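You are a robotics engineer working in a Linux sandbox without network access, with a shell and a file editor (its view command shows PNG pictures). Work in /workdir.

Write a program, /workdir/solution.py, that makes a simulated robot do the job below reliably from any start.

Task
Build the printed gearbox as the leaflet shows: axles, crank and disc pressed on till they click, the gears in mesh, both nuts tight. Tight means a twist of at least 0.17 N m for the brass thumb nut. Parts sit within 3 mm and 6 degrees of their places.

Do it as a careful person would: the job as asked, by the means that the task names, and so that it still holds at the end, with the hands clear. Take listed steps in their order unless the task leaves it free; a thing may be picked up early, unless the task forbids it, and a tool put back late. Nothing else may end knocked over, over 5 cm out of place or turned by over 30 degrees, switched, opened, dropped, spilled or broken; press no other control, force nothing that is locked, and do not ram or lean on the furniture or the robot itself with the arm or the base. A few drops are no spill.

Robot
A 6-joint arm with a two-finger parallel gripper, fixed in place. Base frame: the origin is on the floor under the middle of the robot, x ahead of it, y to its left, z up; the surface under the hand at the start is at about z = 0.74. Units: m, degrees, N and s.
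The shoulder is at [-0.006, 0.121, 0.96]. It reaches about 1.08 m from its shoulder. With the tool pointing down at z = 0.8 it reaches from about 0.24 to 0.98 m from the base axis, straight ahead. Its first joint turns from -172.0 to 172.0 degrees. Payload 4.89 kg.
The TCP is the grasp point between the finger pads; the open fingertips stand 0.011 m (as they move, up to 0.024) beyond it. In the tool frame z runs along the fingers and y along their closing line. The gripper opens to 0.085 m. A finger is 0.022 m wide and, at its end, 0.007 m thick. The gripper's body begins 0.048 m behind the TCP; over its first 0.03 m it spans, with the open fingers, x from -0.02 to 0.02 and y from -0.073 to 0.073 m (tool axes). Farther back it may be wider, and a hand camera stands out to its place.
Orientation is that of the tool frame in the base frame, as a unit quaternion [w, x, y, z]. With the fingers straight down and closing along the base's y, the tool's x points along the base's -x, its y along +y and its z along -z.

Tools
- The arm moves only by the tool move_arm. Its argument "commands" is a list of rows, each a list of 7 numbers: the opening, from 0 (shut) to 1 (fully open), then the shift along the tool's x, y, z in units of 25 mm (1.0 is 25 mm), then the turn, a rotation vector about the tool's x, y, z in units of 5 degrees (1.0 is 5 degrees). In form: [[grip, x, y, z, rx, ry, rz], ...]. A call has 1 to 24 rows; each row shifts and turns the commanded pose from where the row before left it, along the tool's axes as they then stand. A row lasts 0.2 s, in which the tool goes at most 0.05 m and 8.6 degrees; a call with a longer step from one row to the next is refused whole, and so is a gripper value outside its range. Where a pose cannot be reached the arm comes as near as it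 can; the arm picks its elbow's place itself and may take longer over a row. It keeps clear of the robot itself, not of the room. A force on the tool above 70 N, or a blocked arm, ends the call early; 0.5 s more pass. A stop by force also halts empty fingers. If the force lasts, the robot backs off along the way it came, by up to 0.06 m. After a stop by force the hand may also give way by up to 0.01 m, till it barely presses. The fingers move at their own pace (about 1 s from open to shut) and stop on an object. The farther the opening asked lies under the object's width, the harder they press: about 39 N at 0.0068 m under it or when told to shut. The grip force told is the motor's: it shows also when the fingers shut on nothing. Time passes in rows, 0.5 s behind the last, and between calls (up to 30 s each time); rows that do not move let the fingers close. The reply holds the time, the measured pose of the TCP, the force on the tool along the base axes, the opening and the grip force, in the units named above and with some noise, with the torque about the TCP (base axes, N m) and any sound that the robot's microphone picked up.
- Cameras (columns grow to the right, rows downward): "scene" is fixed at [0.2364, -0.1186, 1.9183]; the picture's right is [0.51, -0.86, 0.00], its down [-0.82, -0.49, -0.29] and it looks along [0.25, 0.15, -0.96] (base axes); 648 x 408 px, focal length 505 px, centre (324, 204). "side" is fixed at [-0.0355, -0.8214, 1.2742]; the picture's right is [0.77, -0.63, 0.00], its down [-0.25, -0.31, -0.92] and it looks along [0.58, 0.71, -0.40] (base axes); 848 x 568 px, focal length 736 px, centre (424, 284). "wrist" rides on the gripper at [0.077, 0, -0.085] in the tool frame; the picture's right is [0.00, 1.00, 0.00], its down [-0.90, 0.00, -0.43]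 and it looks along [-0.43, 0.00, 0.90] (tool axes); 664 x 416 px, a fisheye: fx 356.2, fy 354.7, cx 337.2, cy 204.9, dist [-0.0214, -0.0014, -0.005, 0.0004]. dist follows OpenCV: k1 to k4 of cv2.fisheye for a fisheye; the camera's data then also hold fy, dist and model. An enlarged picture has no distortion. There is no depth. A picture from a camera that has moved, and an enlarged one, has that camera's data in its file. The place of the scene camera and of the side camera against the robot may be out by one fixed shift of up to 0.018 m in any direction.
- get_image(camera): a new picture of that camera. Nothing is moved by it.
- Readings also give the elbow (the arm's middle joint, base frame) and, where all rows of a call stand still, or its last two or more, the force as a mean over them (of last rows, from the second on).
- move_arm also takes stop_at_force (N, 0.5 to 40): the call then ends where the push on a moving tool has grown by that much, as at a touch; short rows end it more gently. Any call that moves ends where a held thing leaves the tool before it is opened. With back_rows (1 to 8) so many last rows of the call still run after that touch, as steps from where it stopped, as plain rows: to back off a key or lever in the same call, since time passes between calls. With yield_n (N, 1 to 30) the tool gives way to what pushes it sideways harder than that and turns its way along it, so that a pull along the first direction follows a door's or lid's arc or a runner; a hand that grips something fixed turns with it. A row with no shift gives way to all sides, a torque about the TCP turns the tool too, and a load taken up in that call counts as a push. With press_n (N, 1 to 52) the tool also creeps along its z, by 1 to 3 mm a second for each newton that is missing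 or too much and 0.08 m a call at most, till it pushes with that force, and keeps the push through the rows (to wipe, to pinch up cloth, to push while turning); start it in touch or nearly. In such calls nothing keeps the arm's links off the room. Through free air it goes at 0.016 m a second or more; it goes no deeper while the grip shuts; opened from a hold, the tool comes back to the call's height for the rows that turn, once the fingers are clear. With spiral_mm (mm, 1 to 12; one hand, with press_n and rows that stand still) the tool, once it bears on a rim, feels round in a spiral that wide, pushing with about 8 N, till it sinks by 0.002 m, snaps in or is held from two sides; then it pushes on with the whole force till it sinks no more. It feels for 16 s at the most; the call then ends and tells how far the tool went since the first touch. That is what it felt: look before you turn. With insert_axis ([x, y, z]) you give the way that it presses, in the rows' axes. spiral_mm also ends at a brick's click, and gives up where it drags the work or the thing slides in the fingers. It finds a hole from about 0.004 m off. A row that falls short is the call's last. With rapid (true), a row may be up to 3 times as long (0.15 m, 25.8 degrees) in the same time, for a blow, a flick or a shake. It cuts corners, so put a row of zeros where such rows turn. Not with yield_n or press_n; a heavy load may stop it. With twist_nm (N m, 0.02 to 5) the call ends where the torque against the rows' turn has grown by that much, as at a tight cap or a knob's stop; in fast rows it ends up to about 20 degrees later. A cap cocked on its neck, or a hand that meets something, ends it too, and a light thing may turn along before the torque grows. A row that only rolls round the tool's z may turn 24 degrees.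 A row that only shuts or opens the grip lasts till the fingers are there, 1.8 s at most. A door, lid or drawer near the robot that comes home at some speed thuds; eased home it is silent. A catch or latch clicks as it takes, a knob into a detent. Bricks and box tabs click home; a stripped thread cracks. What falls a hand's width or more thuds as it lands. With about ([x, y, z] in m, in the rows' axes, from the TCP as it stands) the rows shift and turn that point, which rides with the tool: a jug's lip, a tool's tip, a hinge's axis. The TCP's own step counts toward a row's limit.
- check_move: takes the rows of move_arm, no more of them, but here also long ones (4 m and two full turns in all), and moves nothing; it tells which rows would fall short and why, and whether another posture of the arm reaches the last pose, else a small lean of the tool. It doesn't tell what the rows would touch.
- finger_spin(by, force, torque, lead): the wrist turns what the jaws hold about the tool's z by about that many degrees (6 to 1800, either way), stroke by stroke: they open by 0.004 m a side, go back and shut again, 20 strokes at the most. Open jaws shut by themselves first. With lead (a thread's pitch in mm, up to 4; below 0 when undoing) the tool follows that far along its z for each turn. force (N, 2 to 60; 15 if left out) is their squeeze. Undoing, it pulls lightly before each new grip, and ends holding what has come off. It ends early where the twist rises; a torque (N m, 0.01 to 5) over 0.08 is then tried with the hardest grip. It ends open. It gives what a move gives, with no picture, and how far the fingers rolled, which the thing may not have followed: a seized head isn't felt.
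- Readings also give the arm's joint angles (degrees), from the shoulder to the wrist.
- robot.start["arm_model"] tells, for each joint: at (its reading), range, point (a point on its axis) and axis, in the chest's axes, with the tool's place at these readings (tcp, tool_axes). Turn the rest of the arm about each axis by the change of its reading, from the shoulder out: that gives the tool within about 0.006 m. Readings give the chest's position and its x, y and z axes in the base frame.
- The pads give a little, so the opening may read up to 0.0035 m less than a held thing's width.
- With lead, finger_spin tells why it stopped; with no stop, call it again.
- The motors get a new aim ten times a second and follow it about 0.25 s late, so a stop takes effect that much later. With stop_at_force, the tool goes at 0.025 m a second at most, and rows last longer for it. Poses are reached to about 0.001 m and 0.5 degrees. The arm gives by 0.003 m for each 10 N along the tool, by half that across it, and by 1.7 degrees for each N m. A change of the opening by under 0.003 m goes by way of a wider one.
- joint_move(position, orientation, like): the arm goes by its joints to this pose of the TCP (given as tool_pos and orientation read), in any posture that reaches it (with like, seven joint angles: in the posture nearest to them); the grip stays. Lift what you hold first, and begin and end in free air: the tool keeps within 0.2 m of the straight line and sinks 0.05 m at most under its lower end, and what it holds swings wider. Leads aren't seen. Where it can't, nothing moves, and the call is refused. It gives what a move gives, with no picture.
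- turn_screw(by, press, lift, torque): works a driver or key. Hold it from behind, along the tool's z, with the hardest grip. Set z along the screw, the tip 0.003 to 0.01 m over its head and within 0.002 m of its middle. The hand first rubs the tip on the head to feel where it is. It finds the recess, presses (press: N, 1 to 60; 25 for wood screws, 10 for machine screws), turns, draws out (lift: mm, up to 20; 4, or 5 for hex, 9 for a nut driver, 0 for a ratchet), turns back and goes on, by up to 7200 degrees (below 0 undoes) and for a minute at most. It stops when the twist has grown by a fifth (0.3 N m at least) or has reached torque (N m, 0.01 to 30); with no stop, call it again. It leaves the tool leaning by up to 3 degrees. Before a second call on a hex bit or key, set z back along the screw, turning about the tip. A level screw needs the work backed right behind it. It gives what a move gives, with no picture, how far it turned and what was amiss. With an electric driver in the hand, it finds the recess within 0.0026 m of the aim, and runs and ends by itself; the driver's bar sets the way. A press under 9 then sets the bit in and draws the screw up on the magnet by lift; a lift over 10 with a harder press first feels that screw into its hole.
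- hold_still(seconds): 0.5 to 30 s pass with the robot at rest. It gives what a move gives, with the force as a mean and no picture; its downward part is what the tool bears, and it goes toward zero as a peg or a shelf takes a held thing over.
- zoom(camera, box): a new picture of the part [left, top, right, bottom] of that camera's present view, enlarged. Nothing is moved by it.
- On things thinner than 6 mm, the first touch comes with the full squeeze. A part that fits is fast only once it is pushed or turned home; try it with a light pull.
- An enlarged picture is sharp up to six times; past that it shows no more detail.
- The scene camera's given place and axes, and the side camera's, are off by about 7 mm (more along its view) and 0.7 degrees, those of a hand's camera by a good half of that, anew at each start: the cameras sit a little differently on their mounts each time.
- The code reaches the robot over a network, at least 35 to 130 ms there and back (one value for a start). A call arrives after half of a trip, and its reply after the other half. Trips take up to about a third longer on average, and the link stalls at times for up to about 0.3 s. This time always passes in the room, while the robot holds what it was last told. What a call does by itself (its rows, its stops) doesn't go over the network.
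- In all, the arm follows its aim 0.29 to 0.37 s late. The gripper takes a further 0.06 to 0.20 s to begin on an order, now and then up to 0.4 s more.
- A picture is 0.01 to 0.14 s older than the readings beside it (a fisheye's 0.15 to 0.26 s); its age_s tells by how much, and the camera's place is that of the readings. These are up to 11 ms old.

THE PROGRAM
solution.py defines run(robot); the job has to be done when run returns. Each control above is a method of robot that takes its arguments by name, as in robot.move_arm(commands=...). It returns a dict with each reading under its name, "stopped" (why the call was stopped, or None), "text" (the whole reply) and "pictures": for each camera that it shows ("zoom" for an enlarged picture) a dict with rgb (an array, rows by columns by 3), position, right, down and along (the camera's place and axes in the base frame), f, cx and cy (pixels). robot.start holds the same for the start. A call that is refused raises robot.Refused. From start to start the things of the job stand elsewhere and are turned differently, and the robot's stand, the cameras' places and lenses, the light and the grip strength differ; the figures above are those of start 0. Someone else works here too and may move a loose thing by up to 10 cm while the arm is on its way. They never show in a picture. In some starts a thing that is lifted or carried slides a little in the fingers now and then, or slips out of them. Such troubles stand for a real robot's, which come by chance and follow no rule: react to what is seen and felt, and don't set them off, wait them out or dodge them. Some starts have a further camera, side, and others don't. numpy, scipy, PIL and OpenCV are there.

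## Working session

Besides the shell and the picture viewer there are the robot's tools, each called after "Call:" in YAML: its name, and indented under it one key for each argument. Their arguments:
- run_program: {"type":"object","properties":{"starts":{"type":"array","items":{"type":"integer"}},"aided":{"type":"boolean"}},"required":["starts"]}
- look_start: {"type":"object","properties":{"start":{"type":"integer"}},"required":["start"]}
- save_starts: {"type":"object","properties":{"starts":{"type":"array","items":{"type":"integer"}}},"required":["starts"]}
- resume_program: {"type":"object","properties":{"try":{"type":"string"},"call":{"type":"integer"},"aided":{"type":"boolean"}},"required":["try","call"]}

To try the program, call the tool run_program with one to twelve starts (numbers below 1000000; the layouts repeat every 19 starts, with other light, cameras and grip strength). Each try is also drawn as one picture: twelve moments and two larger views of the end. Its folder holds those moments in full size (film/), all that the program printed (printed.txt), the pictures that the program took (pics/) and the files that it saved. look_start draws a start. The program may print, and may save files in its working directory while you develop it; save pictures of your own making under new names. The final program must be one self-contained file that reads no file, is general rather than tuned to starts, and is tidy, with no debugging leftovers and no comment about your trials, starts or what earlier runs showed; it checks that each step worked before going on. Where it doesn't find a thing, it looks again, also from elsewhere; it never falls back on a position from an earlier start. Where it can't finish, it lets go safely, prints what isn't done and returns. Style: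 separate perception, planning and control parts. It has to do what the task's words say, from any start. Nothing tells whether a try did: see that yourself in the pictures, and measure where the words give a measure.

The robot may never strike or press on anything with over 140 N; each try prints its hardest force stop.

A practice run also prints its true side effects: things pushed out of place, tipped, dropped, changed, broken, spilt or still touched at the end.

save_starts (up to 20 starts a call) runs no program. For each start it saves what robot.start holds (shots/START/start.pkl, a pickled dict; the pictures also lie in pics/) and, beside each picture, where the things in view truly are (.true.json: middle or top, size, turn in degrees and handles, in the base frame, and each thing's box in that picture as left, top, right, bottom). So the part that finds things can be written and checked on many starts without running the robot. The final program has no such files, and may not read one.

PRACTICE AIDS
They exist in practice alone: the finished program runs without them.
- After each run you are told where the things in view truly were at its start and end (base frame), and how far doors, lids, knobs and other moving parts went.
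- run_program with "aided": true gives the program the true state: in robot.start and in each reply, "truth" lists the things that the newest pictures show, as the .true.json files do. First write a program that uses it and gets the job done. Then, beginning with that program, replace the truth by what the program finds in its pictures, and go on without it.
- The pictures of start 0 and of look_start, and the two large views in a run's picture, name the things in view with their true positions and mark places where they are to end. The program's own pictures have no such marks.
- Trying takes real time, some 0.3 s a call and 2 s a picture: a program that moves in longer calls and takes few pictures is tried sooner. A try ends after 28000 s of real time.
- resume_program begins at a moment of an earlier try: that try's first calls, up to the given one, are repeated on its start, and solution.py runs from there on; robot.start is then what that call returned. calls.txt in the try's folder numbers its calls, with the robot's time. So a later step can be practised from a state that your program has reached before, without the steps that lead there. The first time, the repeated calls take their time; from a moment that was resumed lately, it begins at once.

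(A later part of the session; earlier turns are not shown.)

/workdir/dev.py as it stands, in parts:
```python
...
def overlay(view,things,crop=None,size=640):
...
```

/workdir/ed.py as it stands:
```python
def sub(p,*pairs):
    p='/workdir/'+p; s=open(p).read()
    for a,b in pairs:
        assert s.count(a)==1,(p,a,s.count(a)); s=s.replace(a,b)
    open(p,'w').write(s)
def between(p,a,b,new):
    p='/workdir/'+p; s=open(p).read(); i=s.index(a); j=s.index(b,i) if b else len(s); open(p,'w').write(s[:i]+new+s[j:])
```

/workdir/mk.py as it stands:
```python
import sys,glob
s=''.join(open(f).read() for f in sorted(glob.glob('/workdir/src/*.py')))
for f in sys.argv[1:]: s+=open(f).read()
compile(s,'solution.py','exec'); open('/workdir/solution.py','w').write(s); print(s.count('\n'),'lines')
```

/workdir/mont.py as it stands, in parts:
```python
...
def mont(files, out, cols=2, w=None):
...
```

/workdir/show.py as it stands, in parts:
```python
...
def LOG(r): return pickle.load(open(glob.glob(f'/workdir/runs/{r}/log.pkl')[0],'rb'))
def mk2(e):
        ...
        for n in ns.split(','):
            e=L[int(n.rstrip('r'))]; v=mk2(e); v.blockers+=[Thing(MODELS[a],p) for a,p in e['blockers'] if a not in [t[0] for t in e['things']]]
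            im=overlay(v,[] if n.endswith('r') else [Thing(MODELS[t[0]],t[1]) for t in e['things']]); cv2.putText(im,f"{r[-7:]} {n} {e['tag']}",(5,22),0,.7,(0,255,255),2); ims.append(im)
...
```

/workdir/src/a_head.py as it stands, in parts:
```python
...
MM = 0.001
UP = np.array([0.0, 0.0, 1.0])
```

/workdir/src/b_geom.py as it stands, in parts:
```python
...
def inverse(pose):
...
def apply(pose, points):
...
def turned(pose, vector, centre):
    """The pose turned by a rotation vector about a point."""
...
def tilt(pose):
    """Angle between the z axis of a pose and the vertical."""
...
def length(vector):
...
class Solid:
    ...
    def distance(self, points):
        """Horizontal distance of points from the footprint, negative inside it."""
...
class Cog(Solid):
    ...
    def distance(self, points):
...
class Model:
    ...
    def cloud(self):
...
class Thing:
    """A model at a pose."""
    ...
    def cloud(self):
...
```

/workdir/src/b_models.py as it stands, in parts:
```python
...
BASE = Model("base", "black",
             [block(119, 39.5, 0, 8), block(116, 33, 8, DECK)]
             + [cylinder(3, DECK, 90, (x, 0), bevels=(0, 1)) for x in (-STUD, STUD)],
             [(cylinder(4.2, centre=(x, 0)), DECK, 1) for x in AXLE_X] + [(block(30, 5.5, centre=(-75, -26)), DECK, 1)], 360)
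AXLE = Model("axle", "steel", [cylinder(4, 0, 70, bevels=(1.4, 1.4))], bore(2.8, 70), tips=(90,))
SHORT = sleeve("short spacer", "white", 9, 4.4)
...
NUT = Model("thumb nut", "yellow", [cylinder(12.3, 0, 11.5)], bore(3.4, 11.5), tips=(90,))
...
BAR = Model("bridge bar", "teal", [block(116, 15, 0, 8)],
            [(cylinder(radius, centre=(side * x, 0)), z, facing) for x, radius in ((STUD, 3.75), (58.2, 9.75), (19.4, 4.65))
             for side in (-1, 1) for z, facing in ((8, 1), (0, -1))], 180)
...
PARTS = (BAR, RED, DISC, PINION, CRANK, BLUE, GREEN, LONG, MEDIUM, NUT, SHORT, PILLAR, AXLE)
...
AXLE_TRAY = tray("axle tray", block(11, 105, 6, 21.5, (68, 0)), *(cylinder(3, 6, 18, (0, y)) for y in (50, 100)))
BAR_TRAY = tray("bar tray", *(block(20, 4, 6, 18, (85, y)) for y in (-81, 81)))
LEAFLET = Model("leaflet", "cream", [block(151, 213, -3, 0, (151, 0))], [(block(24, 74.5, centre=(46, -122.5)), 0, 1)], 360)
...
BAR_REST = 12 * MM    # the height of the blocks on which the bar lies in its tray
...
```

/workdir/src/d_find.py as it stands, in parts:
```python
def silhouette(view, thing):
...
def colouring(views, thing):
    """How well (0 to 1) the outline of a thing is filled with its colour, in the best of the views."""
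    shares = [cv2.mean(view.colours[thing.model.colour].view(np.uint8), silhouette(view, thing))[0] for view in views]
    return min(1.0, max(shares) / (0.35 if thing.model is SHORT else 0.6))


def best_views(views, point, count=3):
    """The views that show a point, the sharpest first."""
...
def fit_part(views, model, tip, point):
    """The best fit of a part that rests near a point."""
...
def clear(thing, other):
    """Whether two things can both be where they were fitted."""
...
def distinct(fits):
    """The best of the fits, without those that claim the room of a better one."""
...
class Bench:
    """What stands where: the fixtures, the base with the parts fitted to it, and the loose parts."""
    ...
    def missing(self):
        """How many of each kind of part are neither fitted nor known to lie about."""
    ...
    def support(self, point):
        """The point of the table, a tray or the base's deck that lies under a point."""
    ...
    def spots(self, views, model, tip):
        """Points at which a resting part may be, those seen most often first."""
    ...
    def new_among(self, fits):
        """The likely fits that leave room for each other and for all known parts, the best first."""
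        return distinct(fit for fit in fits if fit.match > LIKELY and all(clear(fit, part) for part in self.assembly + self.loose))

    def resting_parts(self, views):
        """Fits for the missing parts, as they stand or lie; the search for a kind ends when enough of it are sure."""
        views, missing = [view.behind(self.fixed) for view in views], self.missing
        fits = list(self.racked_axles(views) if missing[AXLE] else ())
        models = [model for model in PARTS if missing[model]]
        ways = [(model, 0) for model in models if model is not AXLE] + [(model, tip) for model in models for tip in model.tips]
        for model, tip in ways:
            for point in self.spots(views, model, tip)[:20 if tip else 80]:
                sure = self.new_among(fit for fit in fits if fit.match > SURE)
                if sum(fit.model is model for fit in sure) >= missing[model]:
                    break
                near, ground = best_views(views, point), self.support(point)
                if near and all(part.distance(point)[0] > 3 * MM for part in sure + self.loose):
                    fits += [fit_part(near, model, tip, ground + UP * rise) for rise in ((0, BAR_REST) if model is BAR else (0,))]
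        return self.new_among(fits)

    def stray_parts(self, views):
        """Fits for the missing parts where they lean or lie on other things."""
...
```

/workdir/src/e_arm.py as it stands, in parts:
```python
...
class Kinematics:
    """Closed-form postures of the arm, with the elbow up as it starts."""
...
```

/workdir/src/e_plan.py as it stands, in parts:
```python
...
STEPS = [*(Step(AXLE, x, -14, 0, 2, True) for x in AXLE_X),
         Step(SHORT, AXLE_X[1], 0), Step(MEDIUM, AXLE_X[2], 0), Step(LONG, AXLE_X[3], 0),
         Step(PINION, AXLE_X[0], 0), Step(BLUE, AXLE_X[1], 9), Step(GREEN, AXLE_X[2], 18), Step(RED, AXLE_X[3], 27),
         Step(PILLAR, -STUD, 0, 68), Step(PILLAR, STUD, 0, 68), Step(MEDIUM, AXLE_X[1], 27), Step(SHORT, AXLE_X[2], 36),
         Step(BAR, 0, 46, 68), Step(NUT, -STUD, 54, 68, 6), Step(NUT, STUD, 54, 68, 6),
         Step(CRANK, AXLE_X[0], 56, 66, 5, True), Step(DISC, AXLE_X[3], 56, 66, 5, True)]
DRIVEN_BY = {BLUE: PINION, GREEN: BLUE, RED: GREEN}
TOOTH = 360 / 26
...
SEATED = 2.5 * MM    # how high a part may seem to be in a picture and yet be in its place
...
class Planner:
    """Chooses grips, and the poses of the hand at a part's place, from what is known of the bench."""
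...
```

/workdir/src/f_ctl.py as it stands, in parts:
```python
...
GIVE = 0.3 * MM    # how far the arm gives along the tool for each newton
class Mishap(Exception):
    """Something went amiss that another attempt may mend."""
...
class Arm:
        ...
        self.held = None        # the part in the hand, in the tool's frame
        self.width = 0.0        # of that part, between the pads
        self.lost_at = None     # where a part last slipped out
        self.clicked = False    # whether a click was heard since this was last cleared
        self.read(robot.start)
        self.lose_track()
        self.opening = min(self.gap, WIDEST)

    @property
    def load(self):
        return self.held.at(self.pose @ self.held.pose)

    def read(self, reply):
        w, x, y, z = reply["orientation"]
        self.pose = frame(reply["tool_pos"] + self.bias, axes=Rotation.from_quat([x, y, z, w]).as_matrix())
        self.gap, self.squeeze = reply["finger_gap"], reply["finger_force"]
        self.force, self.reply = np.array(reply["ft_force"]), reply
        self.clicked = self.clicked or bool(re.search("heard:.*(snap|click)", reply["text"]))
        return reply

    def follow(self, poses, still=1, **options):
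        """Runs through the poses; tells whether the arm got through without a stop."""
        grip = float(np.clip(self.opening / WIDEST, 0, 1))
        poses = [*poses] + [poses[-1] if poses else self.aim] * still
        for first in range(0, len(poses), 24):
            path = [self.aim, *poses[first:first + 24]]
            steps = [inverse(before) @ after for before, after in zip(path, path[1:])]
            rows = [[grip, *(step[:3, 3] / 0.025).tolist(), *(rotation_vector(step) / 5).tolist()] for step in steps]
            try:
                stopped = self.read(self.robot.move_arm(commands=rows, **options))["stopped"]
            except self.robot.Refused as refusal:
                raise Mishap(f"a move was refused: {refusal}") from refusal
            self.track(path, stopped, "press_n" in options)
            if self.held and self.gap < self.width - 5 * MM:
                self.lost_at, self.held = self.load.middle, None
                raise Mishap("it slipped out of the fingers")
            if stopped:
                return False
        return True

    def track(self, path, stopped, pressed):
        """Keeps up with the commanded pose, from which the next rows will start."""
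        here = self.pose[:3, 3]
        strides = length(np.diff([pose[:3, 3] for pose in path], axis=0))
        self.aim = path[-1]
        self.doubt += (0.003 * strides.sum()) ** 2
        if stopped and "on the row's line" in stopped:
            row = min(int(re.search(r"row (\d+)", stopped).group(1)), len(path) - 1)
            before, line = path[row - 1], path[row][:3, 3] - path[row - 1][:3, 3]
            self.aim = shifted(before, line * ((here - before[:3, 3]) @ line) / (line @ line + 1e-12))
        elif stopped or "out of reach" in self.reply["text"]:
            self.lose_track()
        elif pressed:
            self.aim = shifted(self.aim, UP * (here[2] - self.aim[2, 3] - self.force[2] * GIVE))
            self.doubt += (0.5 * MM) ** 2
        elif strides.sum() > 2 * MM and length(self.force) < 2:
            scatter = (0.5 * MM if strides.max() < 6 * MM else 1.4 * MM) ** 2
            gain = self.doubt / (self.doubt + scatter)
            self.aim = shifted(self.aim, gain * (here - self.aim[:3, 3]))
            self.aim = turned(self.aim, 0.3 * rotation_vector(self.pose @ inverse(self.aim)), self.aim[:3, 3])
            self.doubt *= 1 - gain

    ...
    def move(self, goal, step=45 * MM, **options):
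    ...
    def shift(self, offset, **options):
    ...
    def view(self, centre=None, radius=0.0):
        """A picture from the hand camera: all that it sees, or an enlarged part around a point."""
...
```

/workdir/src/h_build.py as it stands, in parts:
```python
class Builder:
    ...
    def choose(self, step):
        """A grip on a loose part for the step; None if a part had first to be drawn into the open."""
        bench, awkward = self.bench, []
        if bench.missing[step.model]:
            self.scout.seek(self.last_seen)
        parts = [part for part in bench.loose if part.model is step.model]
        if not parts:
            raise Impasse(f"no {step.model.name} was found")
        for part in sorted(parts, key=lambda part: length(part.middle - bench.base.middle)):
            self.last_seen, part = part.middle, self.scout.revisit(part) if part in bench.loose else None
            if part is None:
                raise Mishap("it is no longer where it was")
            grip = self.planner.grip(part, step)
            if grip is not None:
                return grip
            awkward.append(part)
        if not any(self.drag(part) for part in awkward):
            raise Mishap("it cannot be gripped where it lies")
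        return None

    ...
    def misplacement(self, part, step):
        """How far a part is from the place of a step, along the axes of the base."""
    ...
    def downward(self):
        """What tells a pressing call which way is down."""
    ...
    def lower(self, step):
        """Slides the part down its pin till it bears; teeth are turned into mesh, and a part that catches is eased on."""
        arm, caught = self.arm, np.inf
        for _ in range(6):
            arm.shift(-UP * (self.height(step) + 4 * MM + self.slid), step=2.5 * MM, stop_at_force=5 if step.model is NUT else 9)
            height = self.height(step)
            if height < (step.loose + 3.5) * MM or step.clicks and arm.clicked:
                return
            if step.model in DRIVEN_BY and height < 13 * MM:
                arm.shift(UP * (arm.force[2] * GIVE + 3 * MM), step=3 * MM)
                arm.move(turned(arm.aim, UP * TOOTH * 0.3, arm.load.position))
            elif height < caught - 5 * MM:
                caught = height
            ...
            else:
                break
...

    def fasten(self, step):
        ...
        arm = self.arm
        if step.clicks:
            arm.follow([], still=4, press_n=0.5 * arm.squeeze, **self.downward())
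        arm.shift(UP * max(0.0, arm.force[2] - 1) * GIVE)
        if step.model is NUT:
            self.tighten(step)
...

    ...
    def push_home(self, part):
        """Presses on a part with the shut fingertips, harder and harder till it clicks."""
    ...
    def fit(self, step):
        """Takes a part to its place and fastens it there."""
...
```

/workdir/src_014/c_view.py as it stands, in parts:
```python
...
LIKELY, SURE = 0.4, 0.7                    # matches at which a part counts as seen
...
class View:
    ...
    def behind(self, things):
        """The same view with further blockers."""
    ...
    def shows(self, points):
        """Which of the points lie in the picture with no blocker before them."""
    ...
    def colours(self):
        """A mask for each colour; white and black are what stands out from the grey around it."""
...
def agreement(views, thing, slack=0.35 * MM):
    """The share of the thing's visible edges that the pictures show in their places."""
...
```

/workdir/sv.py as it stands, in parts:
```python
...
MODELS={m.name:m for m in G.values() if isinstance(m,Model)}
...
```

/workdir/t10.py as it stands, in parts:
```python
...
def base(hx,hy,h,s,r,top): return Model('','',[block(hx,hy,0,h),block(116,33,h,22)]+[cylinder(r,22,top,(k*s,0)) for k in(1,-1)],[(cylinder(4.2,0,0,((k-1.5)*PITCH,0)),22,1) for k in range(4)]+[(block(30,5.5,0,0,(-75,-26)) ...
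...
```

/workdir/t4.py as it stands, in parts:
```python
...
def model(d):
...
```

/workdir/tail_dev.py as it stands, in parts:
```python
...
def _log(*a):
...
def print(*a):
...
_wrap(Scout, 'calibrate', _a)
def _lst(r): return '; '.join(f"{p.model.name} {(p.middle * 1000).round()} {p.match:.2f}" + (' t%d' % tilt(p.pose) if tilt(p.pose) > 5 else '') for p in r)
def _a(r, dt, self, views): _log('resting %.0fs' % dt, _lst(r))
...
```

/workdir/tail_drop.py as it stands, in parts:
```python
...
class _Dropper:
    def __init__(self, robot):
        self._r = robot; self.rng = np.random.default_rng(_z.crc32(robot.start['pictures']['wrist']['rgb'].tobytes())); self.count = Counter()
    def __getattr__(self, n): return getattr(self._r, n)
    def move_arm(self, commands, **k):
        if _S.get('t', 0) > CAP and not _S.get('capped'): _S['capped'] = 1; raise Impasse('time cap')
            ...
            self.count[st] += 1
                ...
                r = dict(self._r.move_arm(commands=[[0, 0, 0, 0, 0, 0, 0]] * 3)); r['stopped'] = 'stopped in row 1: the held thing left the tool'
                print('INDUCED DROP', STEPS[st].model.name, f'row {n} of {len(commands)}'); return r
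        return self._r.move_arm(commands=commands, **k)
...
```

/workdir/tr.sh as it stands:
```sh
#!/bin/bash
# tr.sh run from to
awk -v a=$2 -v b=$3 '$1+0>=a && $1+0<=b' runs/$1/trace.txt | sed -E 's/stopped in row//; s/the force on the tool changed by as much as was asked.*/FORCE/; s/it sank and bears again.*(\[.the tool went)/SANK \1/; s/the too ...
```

```bash
cd /workdir && ./tr.sh 015_start10 125 160 220; echo; ./tr.sh 015_start11 465 505 260; echo; ./tr.sh 015_start12 1208 1260 220
```

```text
 125.2 travel<line_up [651.5 103.6 910.5] held@[-58.9 -0. 79.7] F [0.3, -0.2, -0.3] Mz 0.02 gap 0.0077 26.2 
 125.2 pic 22 sight<line_up
 125.2 in hand axle moved [0. 0. 0.1] tilt 0.0 m 0.73 (was 0.72)
 125.2 base True base [651.6 45.3 739.3] yaw -90.0 tilt 0.0 m 0.79
 127.5 sink<line_up [652. 104.7 842.6] held@[-59.9 0.6 11.7] F [0.7, -0.8, 0.3] Mz 0.0 gap 0.0077 25.7 
 127.5 pic 23 sight<line_up
 127.5 in hand axle moved [-0. -0. 0.1] tilt 0.0 m 0.79 (was 0.73)
 127.5 base True base [651.6 45.4 739.3] yaw -90.0 tilt 0.0 m 0.72
 129.3 sink<line_up [652.1 103.4 837.5] held@[-58.5 0.6 6.5] F [0.5, 0.1, -0.2] Mz -0.02 gap 0.0077 25.7 
 130.7 sink<line_up [651.9 102.7 834.4] held@[-57.9 -0.3 3.4] F [0.1, 0.0, 0.0] Mz 0.0 gap 0.0077 25.8 
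 133.4 lower<fit [651.2 102.6 817.2] held@[-57.8 -0.8 -13.8] F [-0.3, 0.2, 0.1] Mz 0.01 gap 0.0077 26.0 ['heard: snap'] 10: FORCE
 135.1 fasten<fit [651.3 102.6 817.2] held@[-57.8 -0.7 -13.8] F [-3.0, 0.1, 11.3] Mz 0.0 gap 0.0077 26.1 
 136.3 fasten<fit [651.3 102.6 817.2] held@[-57.8 -0.7 -13.8] F [-1.8, -0.2, 4.4] Mz -0.02 gap 0.0077 25.8 
 138.1 set_fingers<let_go [651.3 102.6 817.2] F [0.8, 0.1, 0.1] Mz -0.02 gap 0.0176 0.1 
 140.1 rise<let_go [651.2 103. 877.5] F [0.2, 1.1, -0.8] Mz -0.03 gap 0.0176 0.0 
 142.3 set_fingers<rise [651.3 103. 877.5] F [0.1, -0.2, 0.0] Mz -0.03 gap 0.0853 0.1 
 142.3 pic 24 on_pin<inspect
 142.3 base True base [651. 45.5 739.3] yaw -89.9 tilt 0.0 m 0.78
 142.3 on pin axle [ 0. -0.1 12. ] yaw 0.0 m 0.69
 142.3 !! the axle at x = -58 mm: it sits 12 mm too high
 143.9 rise<withdraw [651.3 103. 877.5] F [0.0, 0.5, 0.2] Mz -0.03 gap 0.0853 0.1 
 145.1 set_fingers<rise [651.3 103. 877.5] F [0.4, -1.1, -0.8] Mz 0.01 gap 0.0853 0.1 
 145.1 pic 25 on_pin
 145.1 base True base [651. 45.5 739.3] yaw -89.9 tilt 0.0 m 0.74
 145.1 on pin axle [ 0. -0. -0.2] yaw 0.0 m 0.80
 147.9 set_fingers<push_home [651.3 103. 877.5] F [-0.7, 0.1, -0.7] Mz 0.01 gap 0.0001 21.4 
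 152.2 travel<push_home [650.6 103.1 869.3] F [-0.9, -0.8, 0.1] Mz 0.02 gap 0.0001 20.6 
 155.4 push_home<mend [650.6 103.8 841.6] F [-0.2, 0.1, 0.6] Mz -0.01 gap 0.0001 20.8 13: FORCE
 157.4 push_home<mend [650.8 103.8 841.5] F [-3.7, 1.0, 12.0] Mz -0.02 gap 0.0001 16.2 
 159.4 push_home<mend [651. 103.8 841.4] F [-4.8, 0.8, 20.2] Mz -0.04 gap 0.0001 16.3 

 468.2 travel<line_up [498.6 -23. 877.5] held@[20.5 1.2 82.2] F [-0.2, -0.4, -0.4] Mz -0.02 gap 0.028 43.6 
 468.2 pic 80 sight<line_up
 468.2 in hand green gear moved [-0. 0. -0.] tilt 0.0 m 0.65 (was 0.71)
 468.2 base True base [477.7 -22.3 738.9] yaw -5.2 tilt 0.0 m 0.86
 470.9 sink<line_up [497.3 -24.6 859. ] held@[19.5 -0.3 63.8] F [0.8, 0.7, -0.1] Mz -0.01 gap 0.028 44.2 
 472.4 sink<line_up [497.3 -24.5 853.7] held@[19.3 -0.4 58.5] F [1.2, 0.3, 0.0] Mz 0.02 gap 0.028 43.7 
 476.4 lower<fit [497.6 -24.2 819.9] held@[19.7 -0. 24.7] F [0.2, -0.1, 1.5] Mz 0.01 gap 0.028 43.9 17: FORCE
 477.8 lower<fit [497.1 -23.5 823.1] held@[19.2 0.5 27.9] F [1.8, -0.8, 0.6] Mz -0.01 gap 0.028 43.3 ['heard: pop'] 
 479.0 lower<fit [496.7 -24. 823.6] held@[18.9 -0. 28.4] F [0.7, -0.4, -0.3] Mz 0.03 gap 0.028 43.3 
 481.2 lower<fit [497.6 -23.8 813.5] held@[19.9 0.2 18.3] F [0.0, 0.8, 2.1] Mz 0.0 gap 0.028 43.8 7: FORCE
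 482.4 fasten<fit [498.4 -24.3 813.6] held@[20.8 -0.2 18.4] F [0.4, -0.3, -0.6] Mz -0.03 gap 0.028 43.8 
 483.9 set_fingers<let_go [498.4 -24.3 813.6] F [0.8, 0.1, 0.1] Mz -0.03 gap 0.0384 0.2 
 485.9 rise<let_go [497.9 -22.8 881.8] F [-0.3, 1.3, 0.1] Mz -0.02 gap 0.0384 0.1 
 487.9 set_fingers<rise [498. -22.8 881.5] F [0.7, 0.1, -0.7] Mz 0.0 gap 0.0855 0.1 
 487.9 pic 81 on_pin<inspect
 487.9 base True base [477.9 -22.4 738.9] yaw -5.2 tilt 0.0 m 0.85
 487.9 on pin green gear [ 0.1 -0.1 1. ] yaw 166.0 m 0.61
 487.9 ===== 10 the output gear at x = 58 mm
 494.4 travel<close_up [ 903.3 -233.6 870.7] F [-0.8, -0.1, -0.2] Mz 0.0 gap 0.0855 0.0 
 494.4 !! the output gear at x = 58 mm: the hand was stopped on its way
 495.6 rise<withdraw [ 903.3 -233.6 870.7] F [0.1, 0.5, 0.0] Mz 0.0 gap 0.0855 0.2 
 496.7 set_fingers<rise [ 903.3 -233.6 870.7] F [0.4, -0.1, -0.3] Mz -0.01 gap 0.0855 0.0 
 498.4 travel<close_up [ 904.1 -233. 864.9] F [0.1, -0.2, 0.0] Mz -0.01 gap 0.0855 0.0 
 498.4 pic 82 close_up<examine
 498.4 fit output gear [ 902.5 -223.2 738.9] yaw 23.6 tilt 0.0 m 0.95
 498.4 pic 83 revisit<choose
 498.4 grip 0s pitch 0 yaw -51 held [ 0. 0. 43.9] w 0.018 o 0.032 direct True cost 0.1
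 501.3 set_fingers<grasp [ 904.1 -232.9 864.9] F [-0.5, -0.1, 0.1] Mz 0.01 gap 0.0318 0.2 
 503.7 travel<grasp [ 901.9 -221.8 810.1] F [0.2, -0.2, -0.3] Mz -0.03 gap 0.0318 0.0 
 503.7 pic 84 grasp<fetch
 503.7 refit output gear [ 902.6 -223.1 738.9] yaw 23.6 tilt 0.0 m 0.95 moved [0.1 0. 0. ]

 1209.3 set_fingers<rise [709.6 170.2 902.9] F [-0.5, -0.2, 0.0] Mz 0.02 gap 0.085 0.1 
 1209.3 pic 141 on_pin<inspect
 1209.3 base True base [710.7 109.9 739.4] yaw -90.1 tilt 0.0 m 0.94
 1209.3 on pin crank [ 0.1 -0. 0.7] yaw -0.2 m 0.61
 1209.3 ===== 19 the disc at x = 58 mm
 1215.8 travel<close_up [ 867. -393.6 852.6] F [0.5, 0.3, -0.7] Mz -0.05 gap 0.085 0.1 
 1216.7 travel<close_up [ 868.8 -394.2 855.2] F [0.0, -0.3, 0.1] Mz 0.01 gap 0.085 0.2 
 1216.7 pic 142 close_up<examine
 1216.7 fit disc [ 865.1 -386.1 739.4] yaw 0.0 tilt 0.0 m 0.86
 1216.7 pic 143 revisit<choose
 1216.7 grip 0s pitch 0 yaw -30 held [ 0. 0. 32.4] w 0.052 o 0.066 direct True cost 0.0
 1218.5 set_fingers<grasp [ 868.8 -394.3 855.2] F [-0.3, 0.1, 0.9] Mz -0.03 gap 0.0664 0.0 
 1221.3 travel<grasp [ 867. -387.2 791.8] F [0.5, -0.2, 0.6] Mz 0.03 gap 0.0664 0.0 
 1221.3 pic 144 grasp<fetch
 1221.3 refit disc [ 867.9 -384.8 739.4] yaw 0.0 tilt 0.0 m 0.00 moved [2.8 1.4 0. ]
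 1221.3 !! the disc at x = 58 mm: it is no longer where it was
 1223.3 rise<withdraw [ 865.1 -388.8 859. ] F [0.8, 0.5, 0.2] Mz 0.0 gap 0.0664 0.0 
 1224.9 set_fingers<rise [ 865.1 -388.8 859. ] F [0.1, -0.5, 0.5] Mz 0.02 gap 0.0851 0.1 
 1227.2 travel<close_up [ 869.6 -393.6 854.7] F [0.2, 0.3, -0.5] Mz -0.01 gap 0.0851 0.1 
 1227.2 pic 145 close_up<examine
 1227.2 fit disc [ 860.6 -386.1 739.4] yaw 0.0 tilt 0.0 m 0.00
 1227.2 !! the disc at x = 58 mm: it is no longer where it was
 1228.5 rise<withdraw [ 869.7 -393.5 854.9] F [-0.6, -0.9, -0.1] Mz -0.02 gap 0.0851 0.1 
 1229.7 set_fingers<rise [ 869.7 -393.6 854.9] F [-0.5, -1.5, -0.4] Mz 0.05 gap 0.0851 0.0 
 1232.2 travel<scan [ 819.1 -363.9 967.4] F [-1.3, 0.2, 0.0] Mz 0.03 gap 0.0851 0.0 
 1232.2 pic 146 scan<scan_around
 1235.5 travel<scan [ 829. -420.4 968.4] F [-0.2, 0.0, 0.1] Mz -0.01 gap 0.0851 0.1 
 1235.5 pic 147 scan<scan_around
 1240.5 travel<scan [ 869.8 -337.3 968. ] F [0.4, -0.1, 0.5] Mz -0.02 gap 0.0851 0.1 
 1240.5 pic 148 scan<scan_around
 1240.5 resting 0s disc [ 785. -421. 751.] 0.84
 1244.1 travel<close_up [ 792.2 -424.9 855.1] F [-0.3, 0.8, 0.2] Mz 0.02 gap 0.0851 0.0 
 1244.1 pic 149 close_up<examine
 1244.1 fit disc [ 784.8 -421.3 739.4] yaw 0.0 tilt 0.0 m 0.85
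 1245.8 travel<close_up [ 792.2 -424.9 855.1] F [0.6, 0.6, 0.2] Mz -0.04 gap 0.0851 0.0 
 1245.8 pic 150 close_up<examine
 1245.8 fit disc [ 784.7 -421.3 739.4] yaw 0.0 tilt 0.0 m 0.84
 1245.8 pic 151 revisit<choose
 1245.8 grip 0s pitch 0 yaw -45 held [ 0. 0. 32.4] w 0.052 o 0.066 direct True cost 0.0
 1247.7 set_fingers<grasp [ 792.2 -424.9 855.1] F [-0.5, 0.9, -0.7] Mz -0.03 gap 0.0667 0.1 
 1249.8 travel<grasp [ 784.6 -421.9 791.9] F [-0.5, -0.7, 0.8] Mz -0.01 gap 0.0667 0.0 
 1249.8 pic 152 grasp<fetch
 1249.8 refit disc [ 784.8 -421. 739.4] yaw 0.0 tilt 0.0 m 0.72 moved [0.1 0.3 0. ]
 1251.9 grasp<fetch [ 784.7 -421.3 772.4] F [-0.4, 0.4, -0.3] Mz 0.01 gap 0.0667 0.0 
 1254.1 set_fingers<grasp [ 784.7 -422. 772.3] F [0.7, 0.1, 2.5] Mz 0.0 gap 0.0512 27.1 
 1254.1 pic 153 grasp<fetch
 1254.1 in hand disc moved [ 0.2 -0. -0. ] tilt 0.0 m 0.67 (was 0.72)
 1256.0 fetch<fit [ 784.7 -421.7 803.2] held@[531.1 74.7 9.1] F [0.0, -0.5, -1.3] Mz -0.02 gap 0.0512 27.7 
```

```bash
cd /workdir && grep -c "pop" runs/015_*/trace.txt; for r in runs/015_*; do awk -v r=$r '/=====/{if(s!="" && n>1) print r, name, s; s=""; n=0; name=$3" "$5} /    lower/ && /FORCE|force on|first touch/{match($0,/held@\[[^]]*\]/); h=substr($0,RSTART+6,RLENGTH-7); gsub(/ +/," ",h); s=s" | "h ($0~/first touch/?" S":""); n++} END{if(s!="" && n>1) print r, name, s}' $r/trace.txt; done | cut -c1-300; grep -h "on pin.*gear\|on pin pinion" runs/015_start11/trace.txt; grep -h "SLID\|SWING" runs/015_*/trace.txt | cut -c1-150; python show.py 3 015_start16 0r,1r,2r,3r,4r,5r
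```

```text
runs/015_start10/trace.txt:0
runs/015_start11/trace.txt:1
runs/015_start12/trace.txt:0
runs/015_start13/trace.txt:0
runs/015_start14/trace.txt:0
runs/015_start15/trace.txt:0
runs/015_start16/trace.txt:0
runs/015_start5/trace.txt:0
runs/015_start10 15 bridge  |  0.9 0.2 54.5 |  0.3 0.3 45.9 S |  0.3 0.3 45.9
runs/015_start11 9 green  | 19.7 -0. 24.7 | 19.9 0.2 18.3
runs/015_start11 15 bridge  |  0.4 -0.4 56.5 |  0.8 -0.4 45.4 S |  0.8 -0.3 45.3
runs/015_start11 16 thumb  | -103.1 -0.4 68.4 | -105.3 0.4 60.1 S | -105.3 0.4 60.1
runs/015_start11 17 thumb  | 104.6 -0.1 66.5 | 104.2 -0. 59.8 S | 104.2 -0. 59.8
runs/015_start12 10 output  | 59. -0.2 34.7 | 58.4 -0. 27.3
runs/015_start12 15 bridge  |  0.1 0.8 50.5 | -1.1 -0.5 45.9 S
runs/015_start14 9 green  | 19.7 -0.5 25.2 | 19.2 -0.4 18.4
runs/015_start14 15 bridge  |  0.2 -0.2 59.9 | -0.8 -2.2 45.6 S
runs/015_start15 11 pillar  | -104.1 0.6 66.7 | -103.6 -0.4 -0.3 S | -103.6 -0.4 -0.3
runs/015_start15 15 bridge  |  0.4 0.6 54.  | -0.6 -0.7 46.  S | -0.6 -0.6 46. 
runs/015_start15 17 thumb  | 104.4 0.6 66.4 | 104.5 0.2 59.6 S | 104.5 0.3 59.6
runs/015_start16 0 axle  | -59.1 -0.2 0.1 | -58.2 -0.2 -13.7 S | -58.2 -0.2 -13.7
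runs/015_start5 3 axle  | 57.6 0.3 -0.  |  60. -0.1 -14.3 S |  60. -0.1 -14.3
runs/015_start5 17 thumb  | 104.4 -0.2 66.9 | 104. -0.2 60.  S | 103.9 -0.1 60. 
  412.2  on pin pinion [-0.1 -0.  -1. ] yaw 16.5 m 0.79
  447.5  on pin blue gear [0.  0.2 0.5] yaw 55.1 m 0.65
  487.9  on pin green gear [ 0.1 -0.1  1. ] yaw 166.0 m 0.61
  532.5  on pin output gear [0.1 0.1 0.4] yaw 13.0 m 0.86
  185.8  in hand  axle SLID moved [0.  0.  4.4] tilt 0.0 m 0.84 (was 0.72)
  117.8  in hand  axle SLID moved [-1.1  0.1  0. ] tilt 0.0 m 0.82 (was 0.85)
  203.6  in hand  axle SLID moved [-0.   1.   0.3] tilt 0.5 m 0.57 (was 0.61)
  234.7  in hand  axle SLID moved [-1.3  0.5  0. ] tilt 0.0 m 0.68 (was 0.79)
  696.0  in hand  short spacer SLID moved [ 0.   0.1 -1.4] tilt 0.0 m 0.68 (was 0.73)
  147.7  in hand  axle SLID moved [-1.1 -0.1  0. ] tilt 0.0 m 0.69 (was 0.73)
  182.9  in hand  axle SLID moved [-0.7  0.3 -0. ] tilt 0.0 m 0.81 (was 0.75)
  144.5  in hand  axle SLID moved [-0.6 -0.7 -0. ] tilt 0.0 m 0.82 (was 0.81)
  181.4  in hand  axle SLID moved [-0.9 -0.3  0. ] tilt 0.0 m 0.60 (was 0.74)
  191.4  in hand  axle SLID moved [ 0.  -0.4  0.9] tilt 0.0 m 0.67 (was 0.64)
  229.8  in hand  axle SLID moved [-0.9 -0.1  0. ] tilt 0.0 m 0.57 (was 0.74)
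 1308.9  in hand  disc SLID moved [0.  0.  0.8] tilt 0.0 m 0.69 (was 0.55)
  111.5  in hand  axle SLID moved [-0.   0.   0.8] tilt 0.0 m 0.85 (was 0.81)
  113.8  in hand  axle SLID moved [ 0.  -0.1 -0.8] tilt 0.0 m 0.83 (was 0.85)
 1218.5  in hand  disc SLID moved [-0.  -0.   0.7] tilt 0.0 m 0.76 (was 0.56)
  115.3  in hand  axle SLID moved [-2.5 -0.7 -0. ] tilt 0.0 m 0.76 (was 0.64)
  121.2  in hand  axle SLID moved [0.  0.6 0.4] tilt 0.4 m 0.66 (was 0.76)
  160.3  in hand  axle SLID moved [-0.   0.2  0.9] tilt 0.0 m 0.66 (was 0.67)
  234.7  in hand  axle SLID moved [-0.   0.2  0.8] tilt 0.0 m 0.61 (was 0.76)
  185.3  in hand  axle SLID moved [-1.   0.4 -0. ] tilt 0.0 m 0.79 (was 0.78)
  191.6  in hand  axle SLID moved [ 0.  -0.5  1.4] tilt 0.4 m 0.58 (was 0.79)
  279.5  in hand  short spacer SLID moved [ 0.   0.1 -1. ] tilt 0.0 m 0.67 (was 0.75)
 1281.3  in hand  disc SLID moved [-0.  -0.1  0.7] tilt 0.0 m 0.83 (was 0.60)
```

View /workdir/v/a.png

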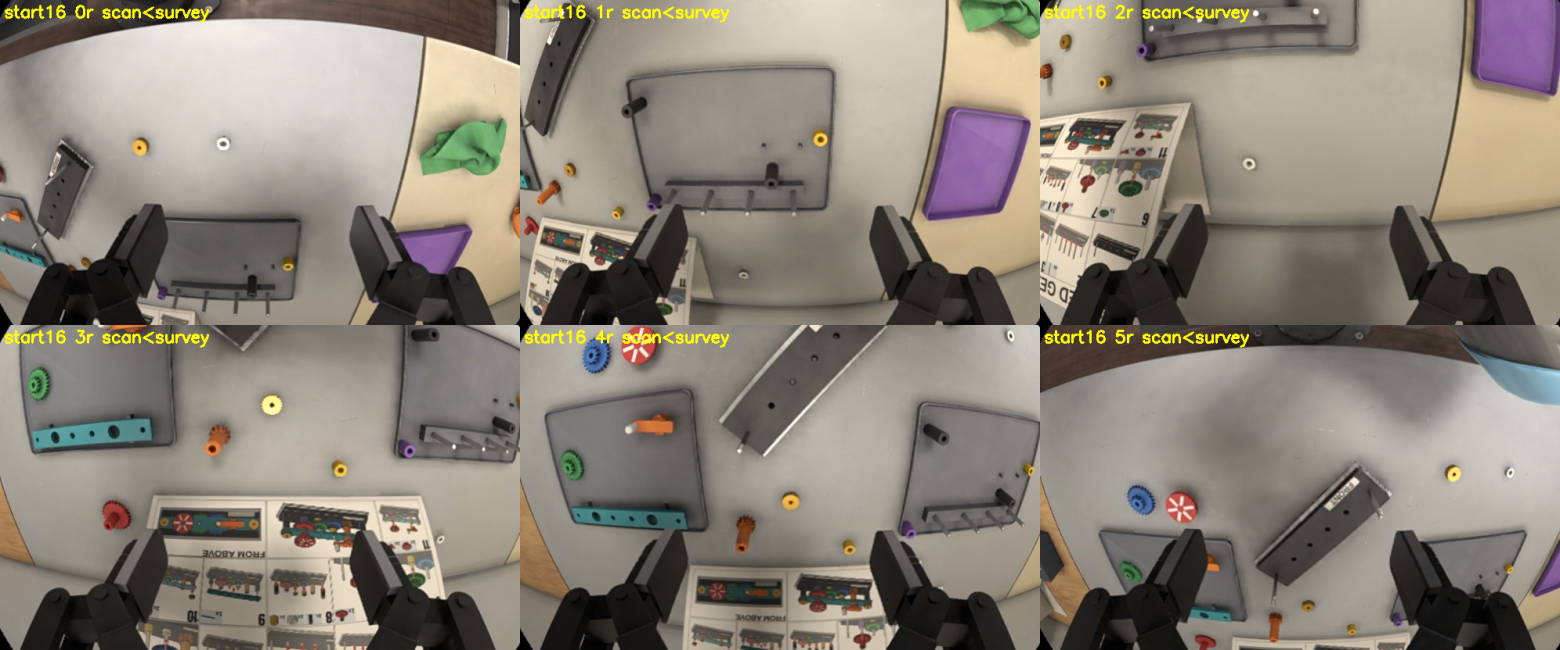

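```bash
cd /workdir && cat > rp.py <<'EOF'
from show import *
def replay(run, ns, at=None):
    """views ns of a run and the bench as known at picture `at`"""
    L=LOG(run); P=L['pics']; b=L['bench']; B=Bench(b['pose']); B.leaflet=Thing(LEAFLET,b['leaflet']); B.trays=[Thing(m,p) for m,p in zip((AXLE_TRAY,BAR_TRAY),b['trays'])]
    e=P[at] if at is not None else next(e for e in P[ns[-1]:] if e['blockers'])
    bl=e['blockers']; B.base=Thing(BASE,bl[3][1]); B.fitted=[Thing(MODELS[n],inverse(B.base.pose)@p) for n,p in bl[4:]]
    B.loose=[Thing(MODELS[n],p,m) for n,p,m in (e if at is not None else P[ns[-1]])['loose']]
    return [mk2(dict(P[n],mount=P[-1]['mount'])) for n in ns],B
def lst(r): return '; '.join(f"{p.model.name} {(p.middle * 1000).round()} {p.match:.2f}" + (' t%d' % tilt(p.pose) if tilt(p.pose) > 5 else '') for p in r)
def kin(k): return Kinematics(pickle.load(open(f'shots/{k%19}/start.pkl','rb')))
EOF
cat > t45.py <<'EOF'
from rp import *
V,B=replay('015_start16',range(9)); V=[v.behind(B.fixed) for v in V]
S=B.spots(V,SHORT,0); print(len(S)); p=np.array([.878,.309,.743]); d=length(np.array(S)-p); print(d.argmin(),d.min())
print(apply(inverse(B.leaflet.pose),p), [v.shows(p[None])[0] for v in V])
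near=best_views(V,p); f=fit_part(near,SHORT,0,B.support(p)); print(lst([f]),colouring(near,f),[agreement([v],f) for v in near])
mont([overlay(v,[f,B.leaflet]) for v in V[:3]]+[overlay(v,[f],3) for v in near],'v/a.png',3,520)
EOF
python t45.py
```

```text
183
88 0.0038765586998197803
[ 0.0494  0.2876 -0.0769] [np.False_, np.True_, np.True_, np.True_, np.False_, np.False_, np.False_, np.False_, np.False_]
short spacer [878. 308. 743.] 0.83 1.0 [np.float64(0.8108747044917257), np.float64(0.8896247240618101), np.float64(0.7313280768741834)]
```

View /workdir/v/a.png

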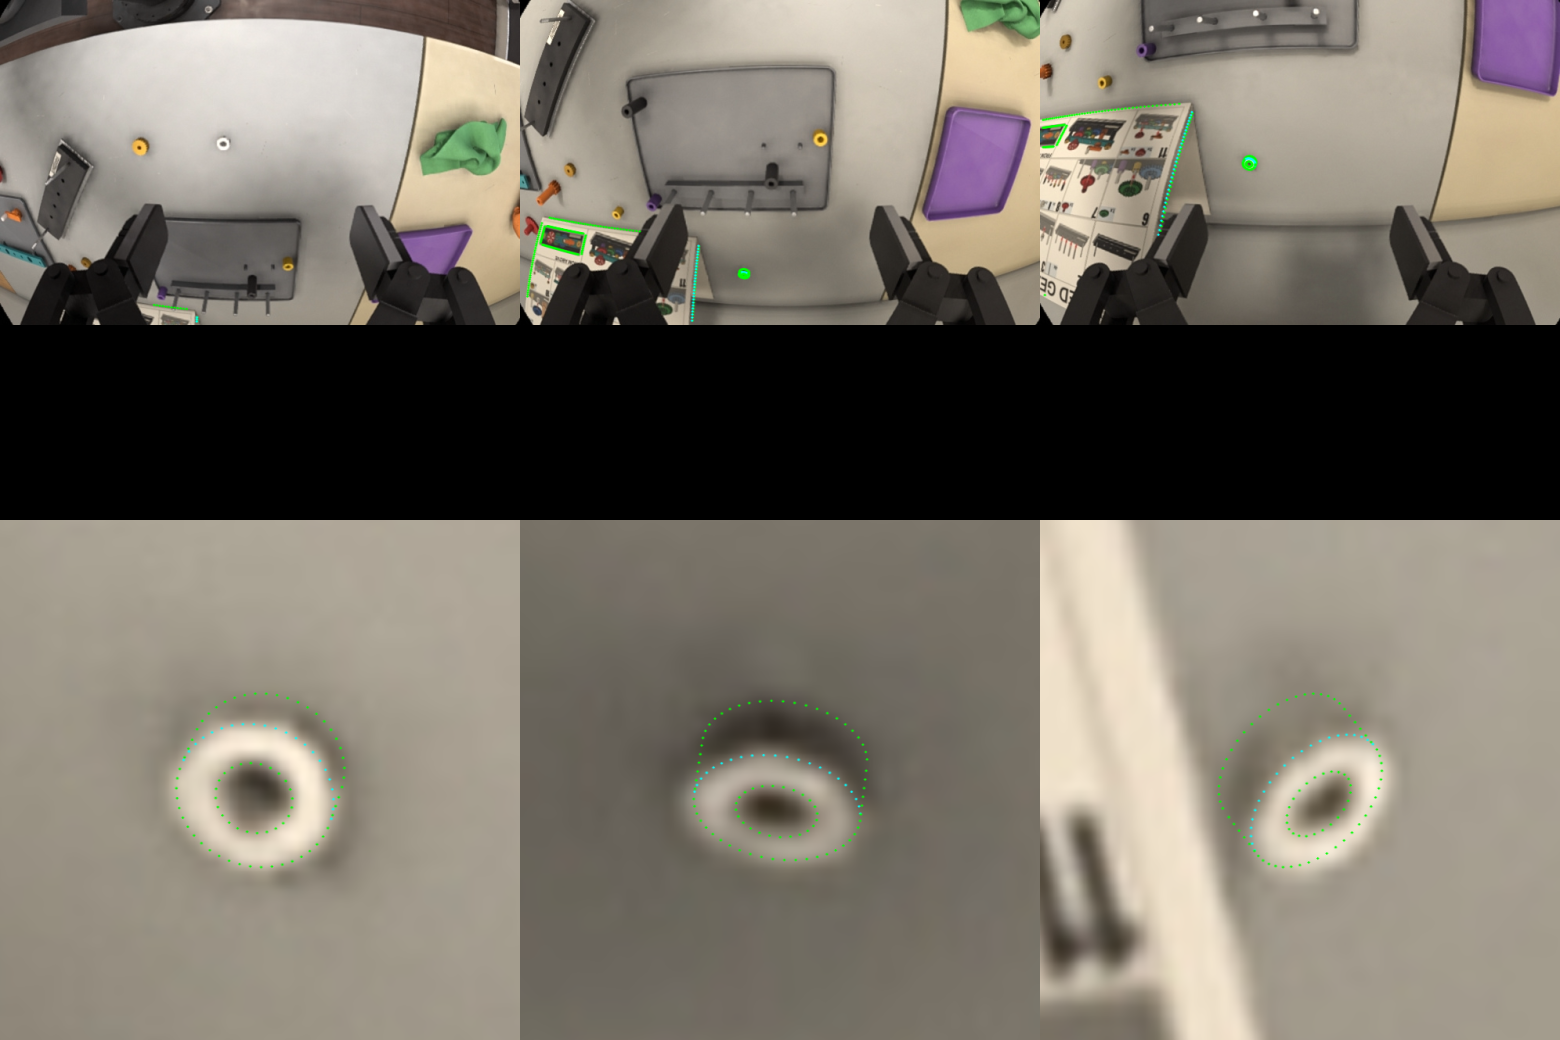

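```bash
cd /workdir && cat > /tmp/e2.py <<'EOF'
import sys; sys.path.insert(0,'/workdir')
from ed import *
sub('src/d_find.py',
('''    """How well (0 to 1) the outline of a thing is filled with its colour, in the best of the views."""
    shares = [cv2.mean(view.colours[thing.model.colour].view(np.uint8), silhouette(view, thing))[0] for view in views]
    return min(1.0, max(shares) / (0.35 if thing.model is SHORT else 0.6))
''','''    """How well (0 to 1) a thing shows with its outline filled by its colour, in the best of the views."""
    filled = 0.35 if thing.model is SHORT else 0.6
    return max(min(1.0, cv2.mean(view.colours[thing.model.colour].view(np.uint8), silhouette(view, thing))[0] / filled)
               * min(1.0, view.shows(thing.cloud[::3]).mean() / 0.7) for view in views)
'''),
('''        """The likely fits that leave room for each other and for all known parts, the best first."""
        return distinct(fit for fit in fits if fit.match > LIKELY and all(clear(fit, part) for part in self.assembly + self.loose))
''','''        """The likely fits that leave room for each other and for all known things, the best first."""
        return distinct(fit for fit in fits if fit.match > LIKELY and all(clear(fit, part) for part in self.assembly + self.loose)
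                        and (fit.model is AXLE and not fit.tip
                             or all(thing.distance(fit.cloud).min() > -3.5 * MM for thing in (self.base, *self.trays))))
'''),
('''            for point in self.spots(views, model, tip)[:20 if tip else 80]:
                sure = self.new_among(fit for fit in fits if fit.match > SURE)
                if sum(fit.model is model for fit in sure) >= missing[model]:
                    break
                near, ground = best_views(views, point), self.support(point)
                if near and all(part.distance(point)[0] > 3 * MM for part in sure + self.loose):
                    fits += [fit_part(near, model, tip, ground + UP * rise) for rise in ((0, BAR_REST) if model is BAR else (0,))]
''','''            for point in self.spots(views, model, tip):
                if sum(fit.model is model for fit in sure) >= missing[model]:
                    break
                around = [part for part in sure + self.loose if length(part.middle - point) < 0.1 + part.model.radius]
                near, ground = best_views([view.behind(around) for view in views], point), self.support(point)
                if near and all(part.distance(point)[0] > 3 * MM for part in around):
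                    fits += [fit_part(near, model, tip, ground + UP * rise) for rise in ((0, BAR_REST) if model is BAR else (0,))]
                    if max(fit.match for fit in fits[-2:]) > SURE:
                        sure = self.new_among(fit for fit in fits if fit.match > SURE)
'''),
('''        models = [model for model in PARTS if missing[model]]
''','''        models, sure = [model for model in PARTS if missing[model]], self.new_among(fit for fit in fits if fit.match > SURE)
'''))
sub('src/f_ctl.py',
('''            try:
                stopped = self.read(self.robot.move_arm(commands=rows, **options))["stopped"]
            except self.robot.Refused as refusal:
                raise Mishap(f"a move was refused: {refusal}") from refusal
''','''            stopped = self.send(rows, **options)
            if not (stopped or options or self.fell_short) and length(self.pose[:3, 3] - path[-1][:3, 3]) > 3 * MM:
                stopped = self.send([[grip] + [0] * 6] * 4)
'''),
('''    def follow(self, poses, still=1, **options):''','''    @property
    def fell_short(self):
        return "out of reach" in self.reply["text"]

    def send(self, rows, **options):
        """Runs rows, and tells why they were stopped if they were."""
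        try:
            return self.read(self.robot.move_arm(commands=rows, **options))["stopped"]
        except self.robot.Refused as refusal:
            raise Mishap(f"a move was refused: {refusal}") from refusal

    def follow(self, poses, still=1, **options):'''),
('''        elif stopped or "out of reach" in self.reply["text"]:''','''        elif stopped or self.fell_short:'''))
sub('src/h_build.py',
('''                arm.shift(UP * (arm.force[2] * GIVE + 3 * MM), step=3 * MM)
                arm.move(turned(arm.aim, UP * TOOTH * 0.3, arm.load.position))
''','''                wiggle = 0.7 * TOOTH * np.sin(np.linspace(0, 2 * np.pi, 20))
                arm.follow([turned(arm.aim, UP * turn, arm.load.position) for turn in wiggle], press_n=2, **self.downward())
'''),
("step=2.5 * MM, stop_at_force=5 if step.model is NUT else 9)","step=2.5 * MM, stop_at_force=9 if step.clicks else 6)"),
('''        if step.clicks:
            self.push_home(part)
        elif step.model is NUT or self.misplacement(part, step)[2] > SEATED:
''','''        high = self.misplacement(part, step)[2] > SEATED
        if step.clicks:
            if high or not self.arm.clicked:
                self.push_home(part)
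        elif high or step.model is NUT:
'''),
("key=lambda part: length(part.middle - bench.base.middle)):","key=lambda part: (part.match < SURE, length(part.middle - bench.base.middle))):"))
EOF
python /tmp/e2.py; cat > t46.py <<'EOF'
from rp import *
for run in sys.argv[1:]:
    V,B=replay(run,range(9)); B.loose=[]; t0=time.time(); R=B.resting_parts(V); n=Counter(); good=[]; extra=[]
    for f in R:
        n[f.model]+=1; (good if n[f.model]<=B.missing[f.model] else extra).append(f)
    print(run,'%.0fs'%(time.time()-t0),len(good),'low:',lst([f for f in good if f.match<.6]),'| extra:',lst(extra),flush=True)
EOF
python t46.py 015_start16 015_start5 015_start10 015_start11 & python t46.py 015_start12 015_start13 015_start14 015_start15; wait
```

```text
015_start12 23s 20 low: blue gear [ 583. -330.  748.] 0.57 | extra: 
015_start16 27s 20 low: blue gear [ 420. -294.  748.] 0.59; green gear [ 589. -381.  754.] 0.54 | extra: 
015_start5 16s 20 low: blue gear [ 216. -683.  748.] 0.60 | extra: 
015_start13 23s 20 low: blue gear [ 834. -138.  748.] 0.60 | extra: 
015_start14 22s 20 low: blue gear [ 702. -275.  754.] 0.55 | extra: 
015_start10 28s 20 low: green gear [ 626. -309.  754.] 0.56 | extra: 
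015_start15 15s 20 low:  | extra: 
015_start11 24s 20 low: output gear [ 902. -224.  758.] 0.59; green gear [ 578. -309.  754.] 0.56 | extra: 
```

```bash
cd /workdir && cat > t47.py <<'EOF'
from rp import *
run='015_start16'; P=LOG(run)['pics']; groups=[]
for e in P[40:]:
    if e['tag'].startswith('scan'):
        if groups and groups[-1][-1]==e['n']-1 and len(groups[-1])<4 and e['t']-P[e['n']-1]['t']<12 and not (len(groups[-1])==3 and abs(e['stated'][2,3]-P[e['n']-1]['stated'][2,3])>.05): groups[-1].append(e['n'])
        else: groups.append([e['n']])
for g in groups[int(sys.argv[1]):8:2]:
    V,B=replay(run,g,g[0]); t0=time.time(); R=B.resting_parts(V); t1=time.time(); S=B.stray_parts(V)
    print(g,[m.name for m in B.missing],'%.0fs'%(t1-t0),lst(R),'| %.0fs'%(time.time()-t1),lst(S),flush=True)
EOF
python t47.py 0 & python t47.py 1; wait
```

```text
[49, 50, 51] ['short spacer'] 23s short spacer [790.  19. 748.] 0.44 t90; short spacer [783.  37. 748.] 0.42 t90; short spacer [413.   7. 765.] 0.42; short spacer [564. -62. 770.] 0.42 t90 | 14s 
[52, 53, 54, 55] ['short spacer'] 31s short spacer [414.  17. 765.] 0.42 | 22s 
[61, 62, 63] ['short spacer'] 17s short spacer [380.  38. 770.] 0.47 t90; short spacer [409.  14. 770.] 0.47 t90; short spacer [515. -91. 770.] 0.41 t90 | 15s short spacer [401.  20. 770.] 0.45 t90
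[67, 68, 69] ['short spacer'] 16s short spacer [ 686. -144.  754.] 0.53 t90; short spacer [409.  16. 770.] 0.50 t90; short spacer [644. 163. 754.] 0.45 t90; short spacer [377.  44. 770.] 0.44 t90; short spacer [194.  25. 748.] 0.41 t90 | 14s short spacer [400.  24. 770.] 0.61 t90
[73, 74, 75] ['short spacer'] 21s short spacer [501. 207. 748.] 0.67 t90; short spacer [ 487. -229.  754.] 0.57 t90; short spacer [411.  12. 770.] 0.48 t90; short spacer [782. 203. 748.] 0.42 t90; short spacer [790.  32. 748.] 0.41 t90 | 13s short spacer [417.  12. 770.] 0.45 t90
[79, 80, 81] ['short spacer'] 16s short spacer [410.  16. 770.] 0.47 t90; short spacer [379.  44. 765.] 0.45; short spacer [514. -91. 770.] 0.45 t90; short spacer [783. -29. 748.] 0.42 t90; short spacer [ 781. -133.  748.] 0.41 t90 | 13s short spacer [ 407. -153.  831.] 0.50 t56
[88, 89, 90] ['short spacer'] 21s short spacer [412.  12. 770.] 0.48 t90; short spacer [783. 137. 748.] 0.40 t90 | 14s short spacer [ 432. -191.  816.] 0.47 t79; short spacer [417.  11. 770.] 0.40 t90
[94, 95, 96] ['short spacer'] 16s short spacer [386.  33. 770.] 0.54 t90; short spacer [409.  14. 770.] 0.45 t90; short spacer [512. -90. 770.] 0.40 t90 | 14s short spacer [257. -63. 838.] 0.44 t61
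```

```bash
cd /workdir && cat > /tmp/e2.py <<'EOF'
import sys; sys.path.insert(0,'/workdir')
from ed import *
sub('tail_drop.py',
('''    def move_arm(self, commands, **k):''','''    def get_image(self, **k):
        r = self._r.get_image(**k); self.truth(r); return r
    def zoom(self, **k):
        r = self._r.zoom(**k); self.truth(r); return r
    def truth(self, r):
        if _S.get('dropped') == _S.get('step', -1) and r.get('truth'):
            T = r['truth']; T = T if isinstance(T, list) else T.get('things', T); key = STEPS[_S['step']].model.name.split()[0]
            if isinstance(T, dict): T = [t for v in T.values() for t in (v['things'] if isinstance(v, dict) else v)]
            txt = '; '.join(f"{np.array(t['centre']) * 1000} t{t.get('tilt')} y{t.get('yaw')}" for t in T if key in t['name'].split() and ('pillar' in t['name']) == (key == 'pillar'))
            if txt and txt != _S.get('truthtxt'): _S['truthtxt'] = txt; _log('   TRUTH', txt)
    def move_arm(self, commands, **k):'''),
("self.count = Counter()","self.count = Counter(); _S['rng'] = self.rng"),
("                print('INDUCED DROP',","                _S['dropped'] = st; print('INDUCED DROP',"),
("    def truth(self, r):\n","    def truth(self, r):\n        try: self.truth2(r)\n        except Exception as e: _log('truth error', repr(e), str(r.get('truth'))[:300])\n    def truth2(self, r):\n"))
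EOF
python /tmp/e2.py; cat > cfg.py <<'EOF'

CAP = 1900; SKIP_NUT = True
def DROP(step):
    if 'first' not in _S: _S['first'] = int(_S['rng'].choice([0, 4, 7, 8, 11, 15]))
    return 0.9 if step >= _S['first'] else 0
_wy = Planner.wanted_yaw
def _wy2(self, model):
    a, p = _wy(self, model)
    return (a + TOOTH / 2, p) if model in DRIVEN_BY else (a, p)
Planner.wanted_yaw = _wy2
EOF
python mk.py tail_dev.py cfg.py tail_drop.py
```

```text
2188 lines
```

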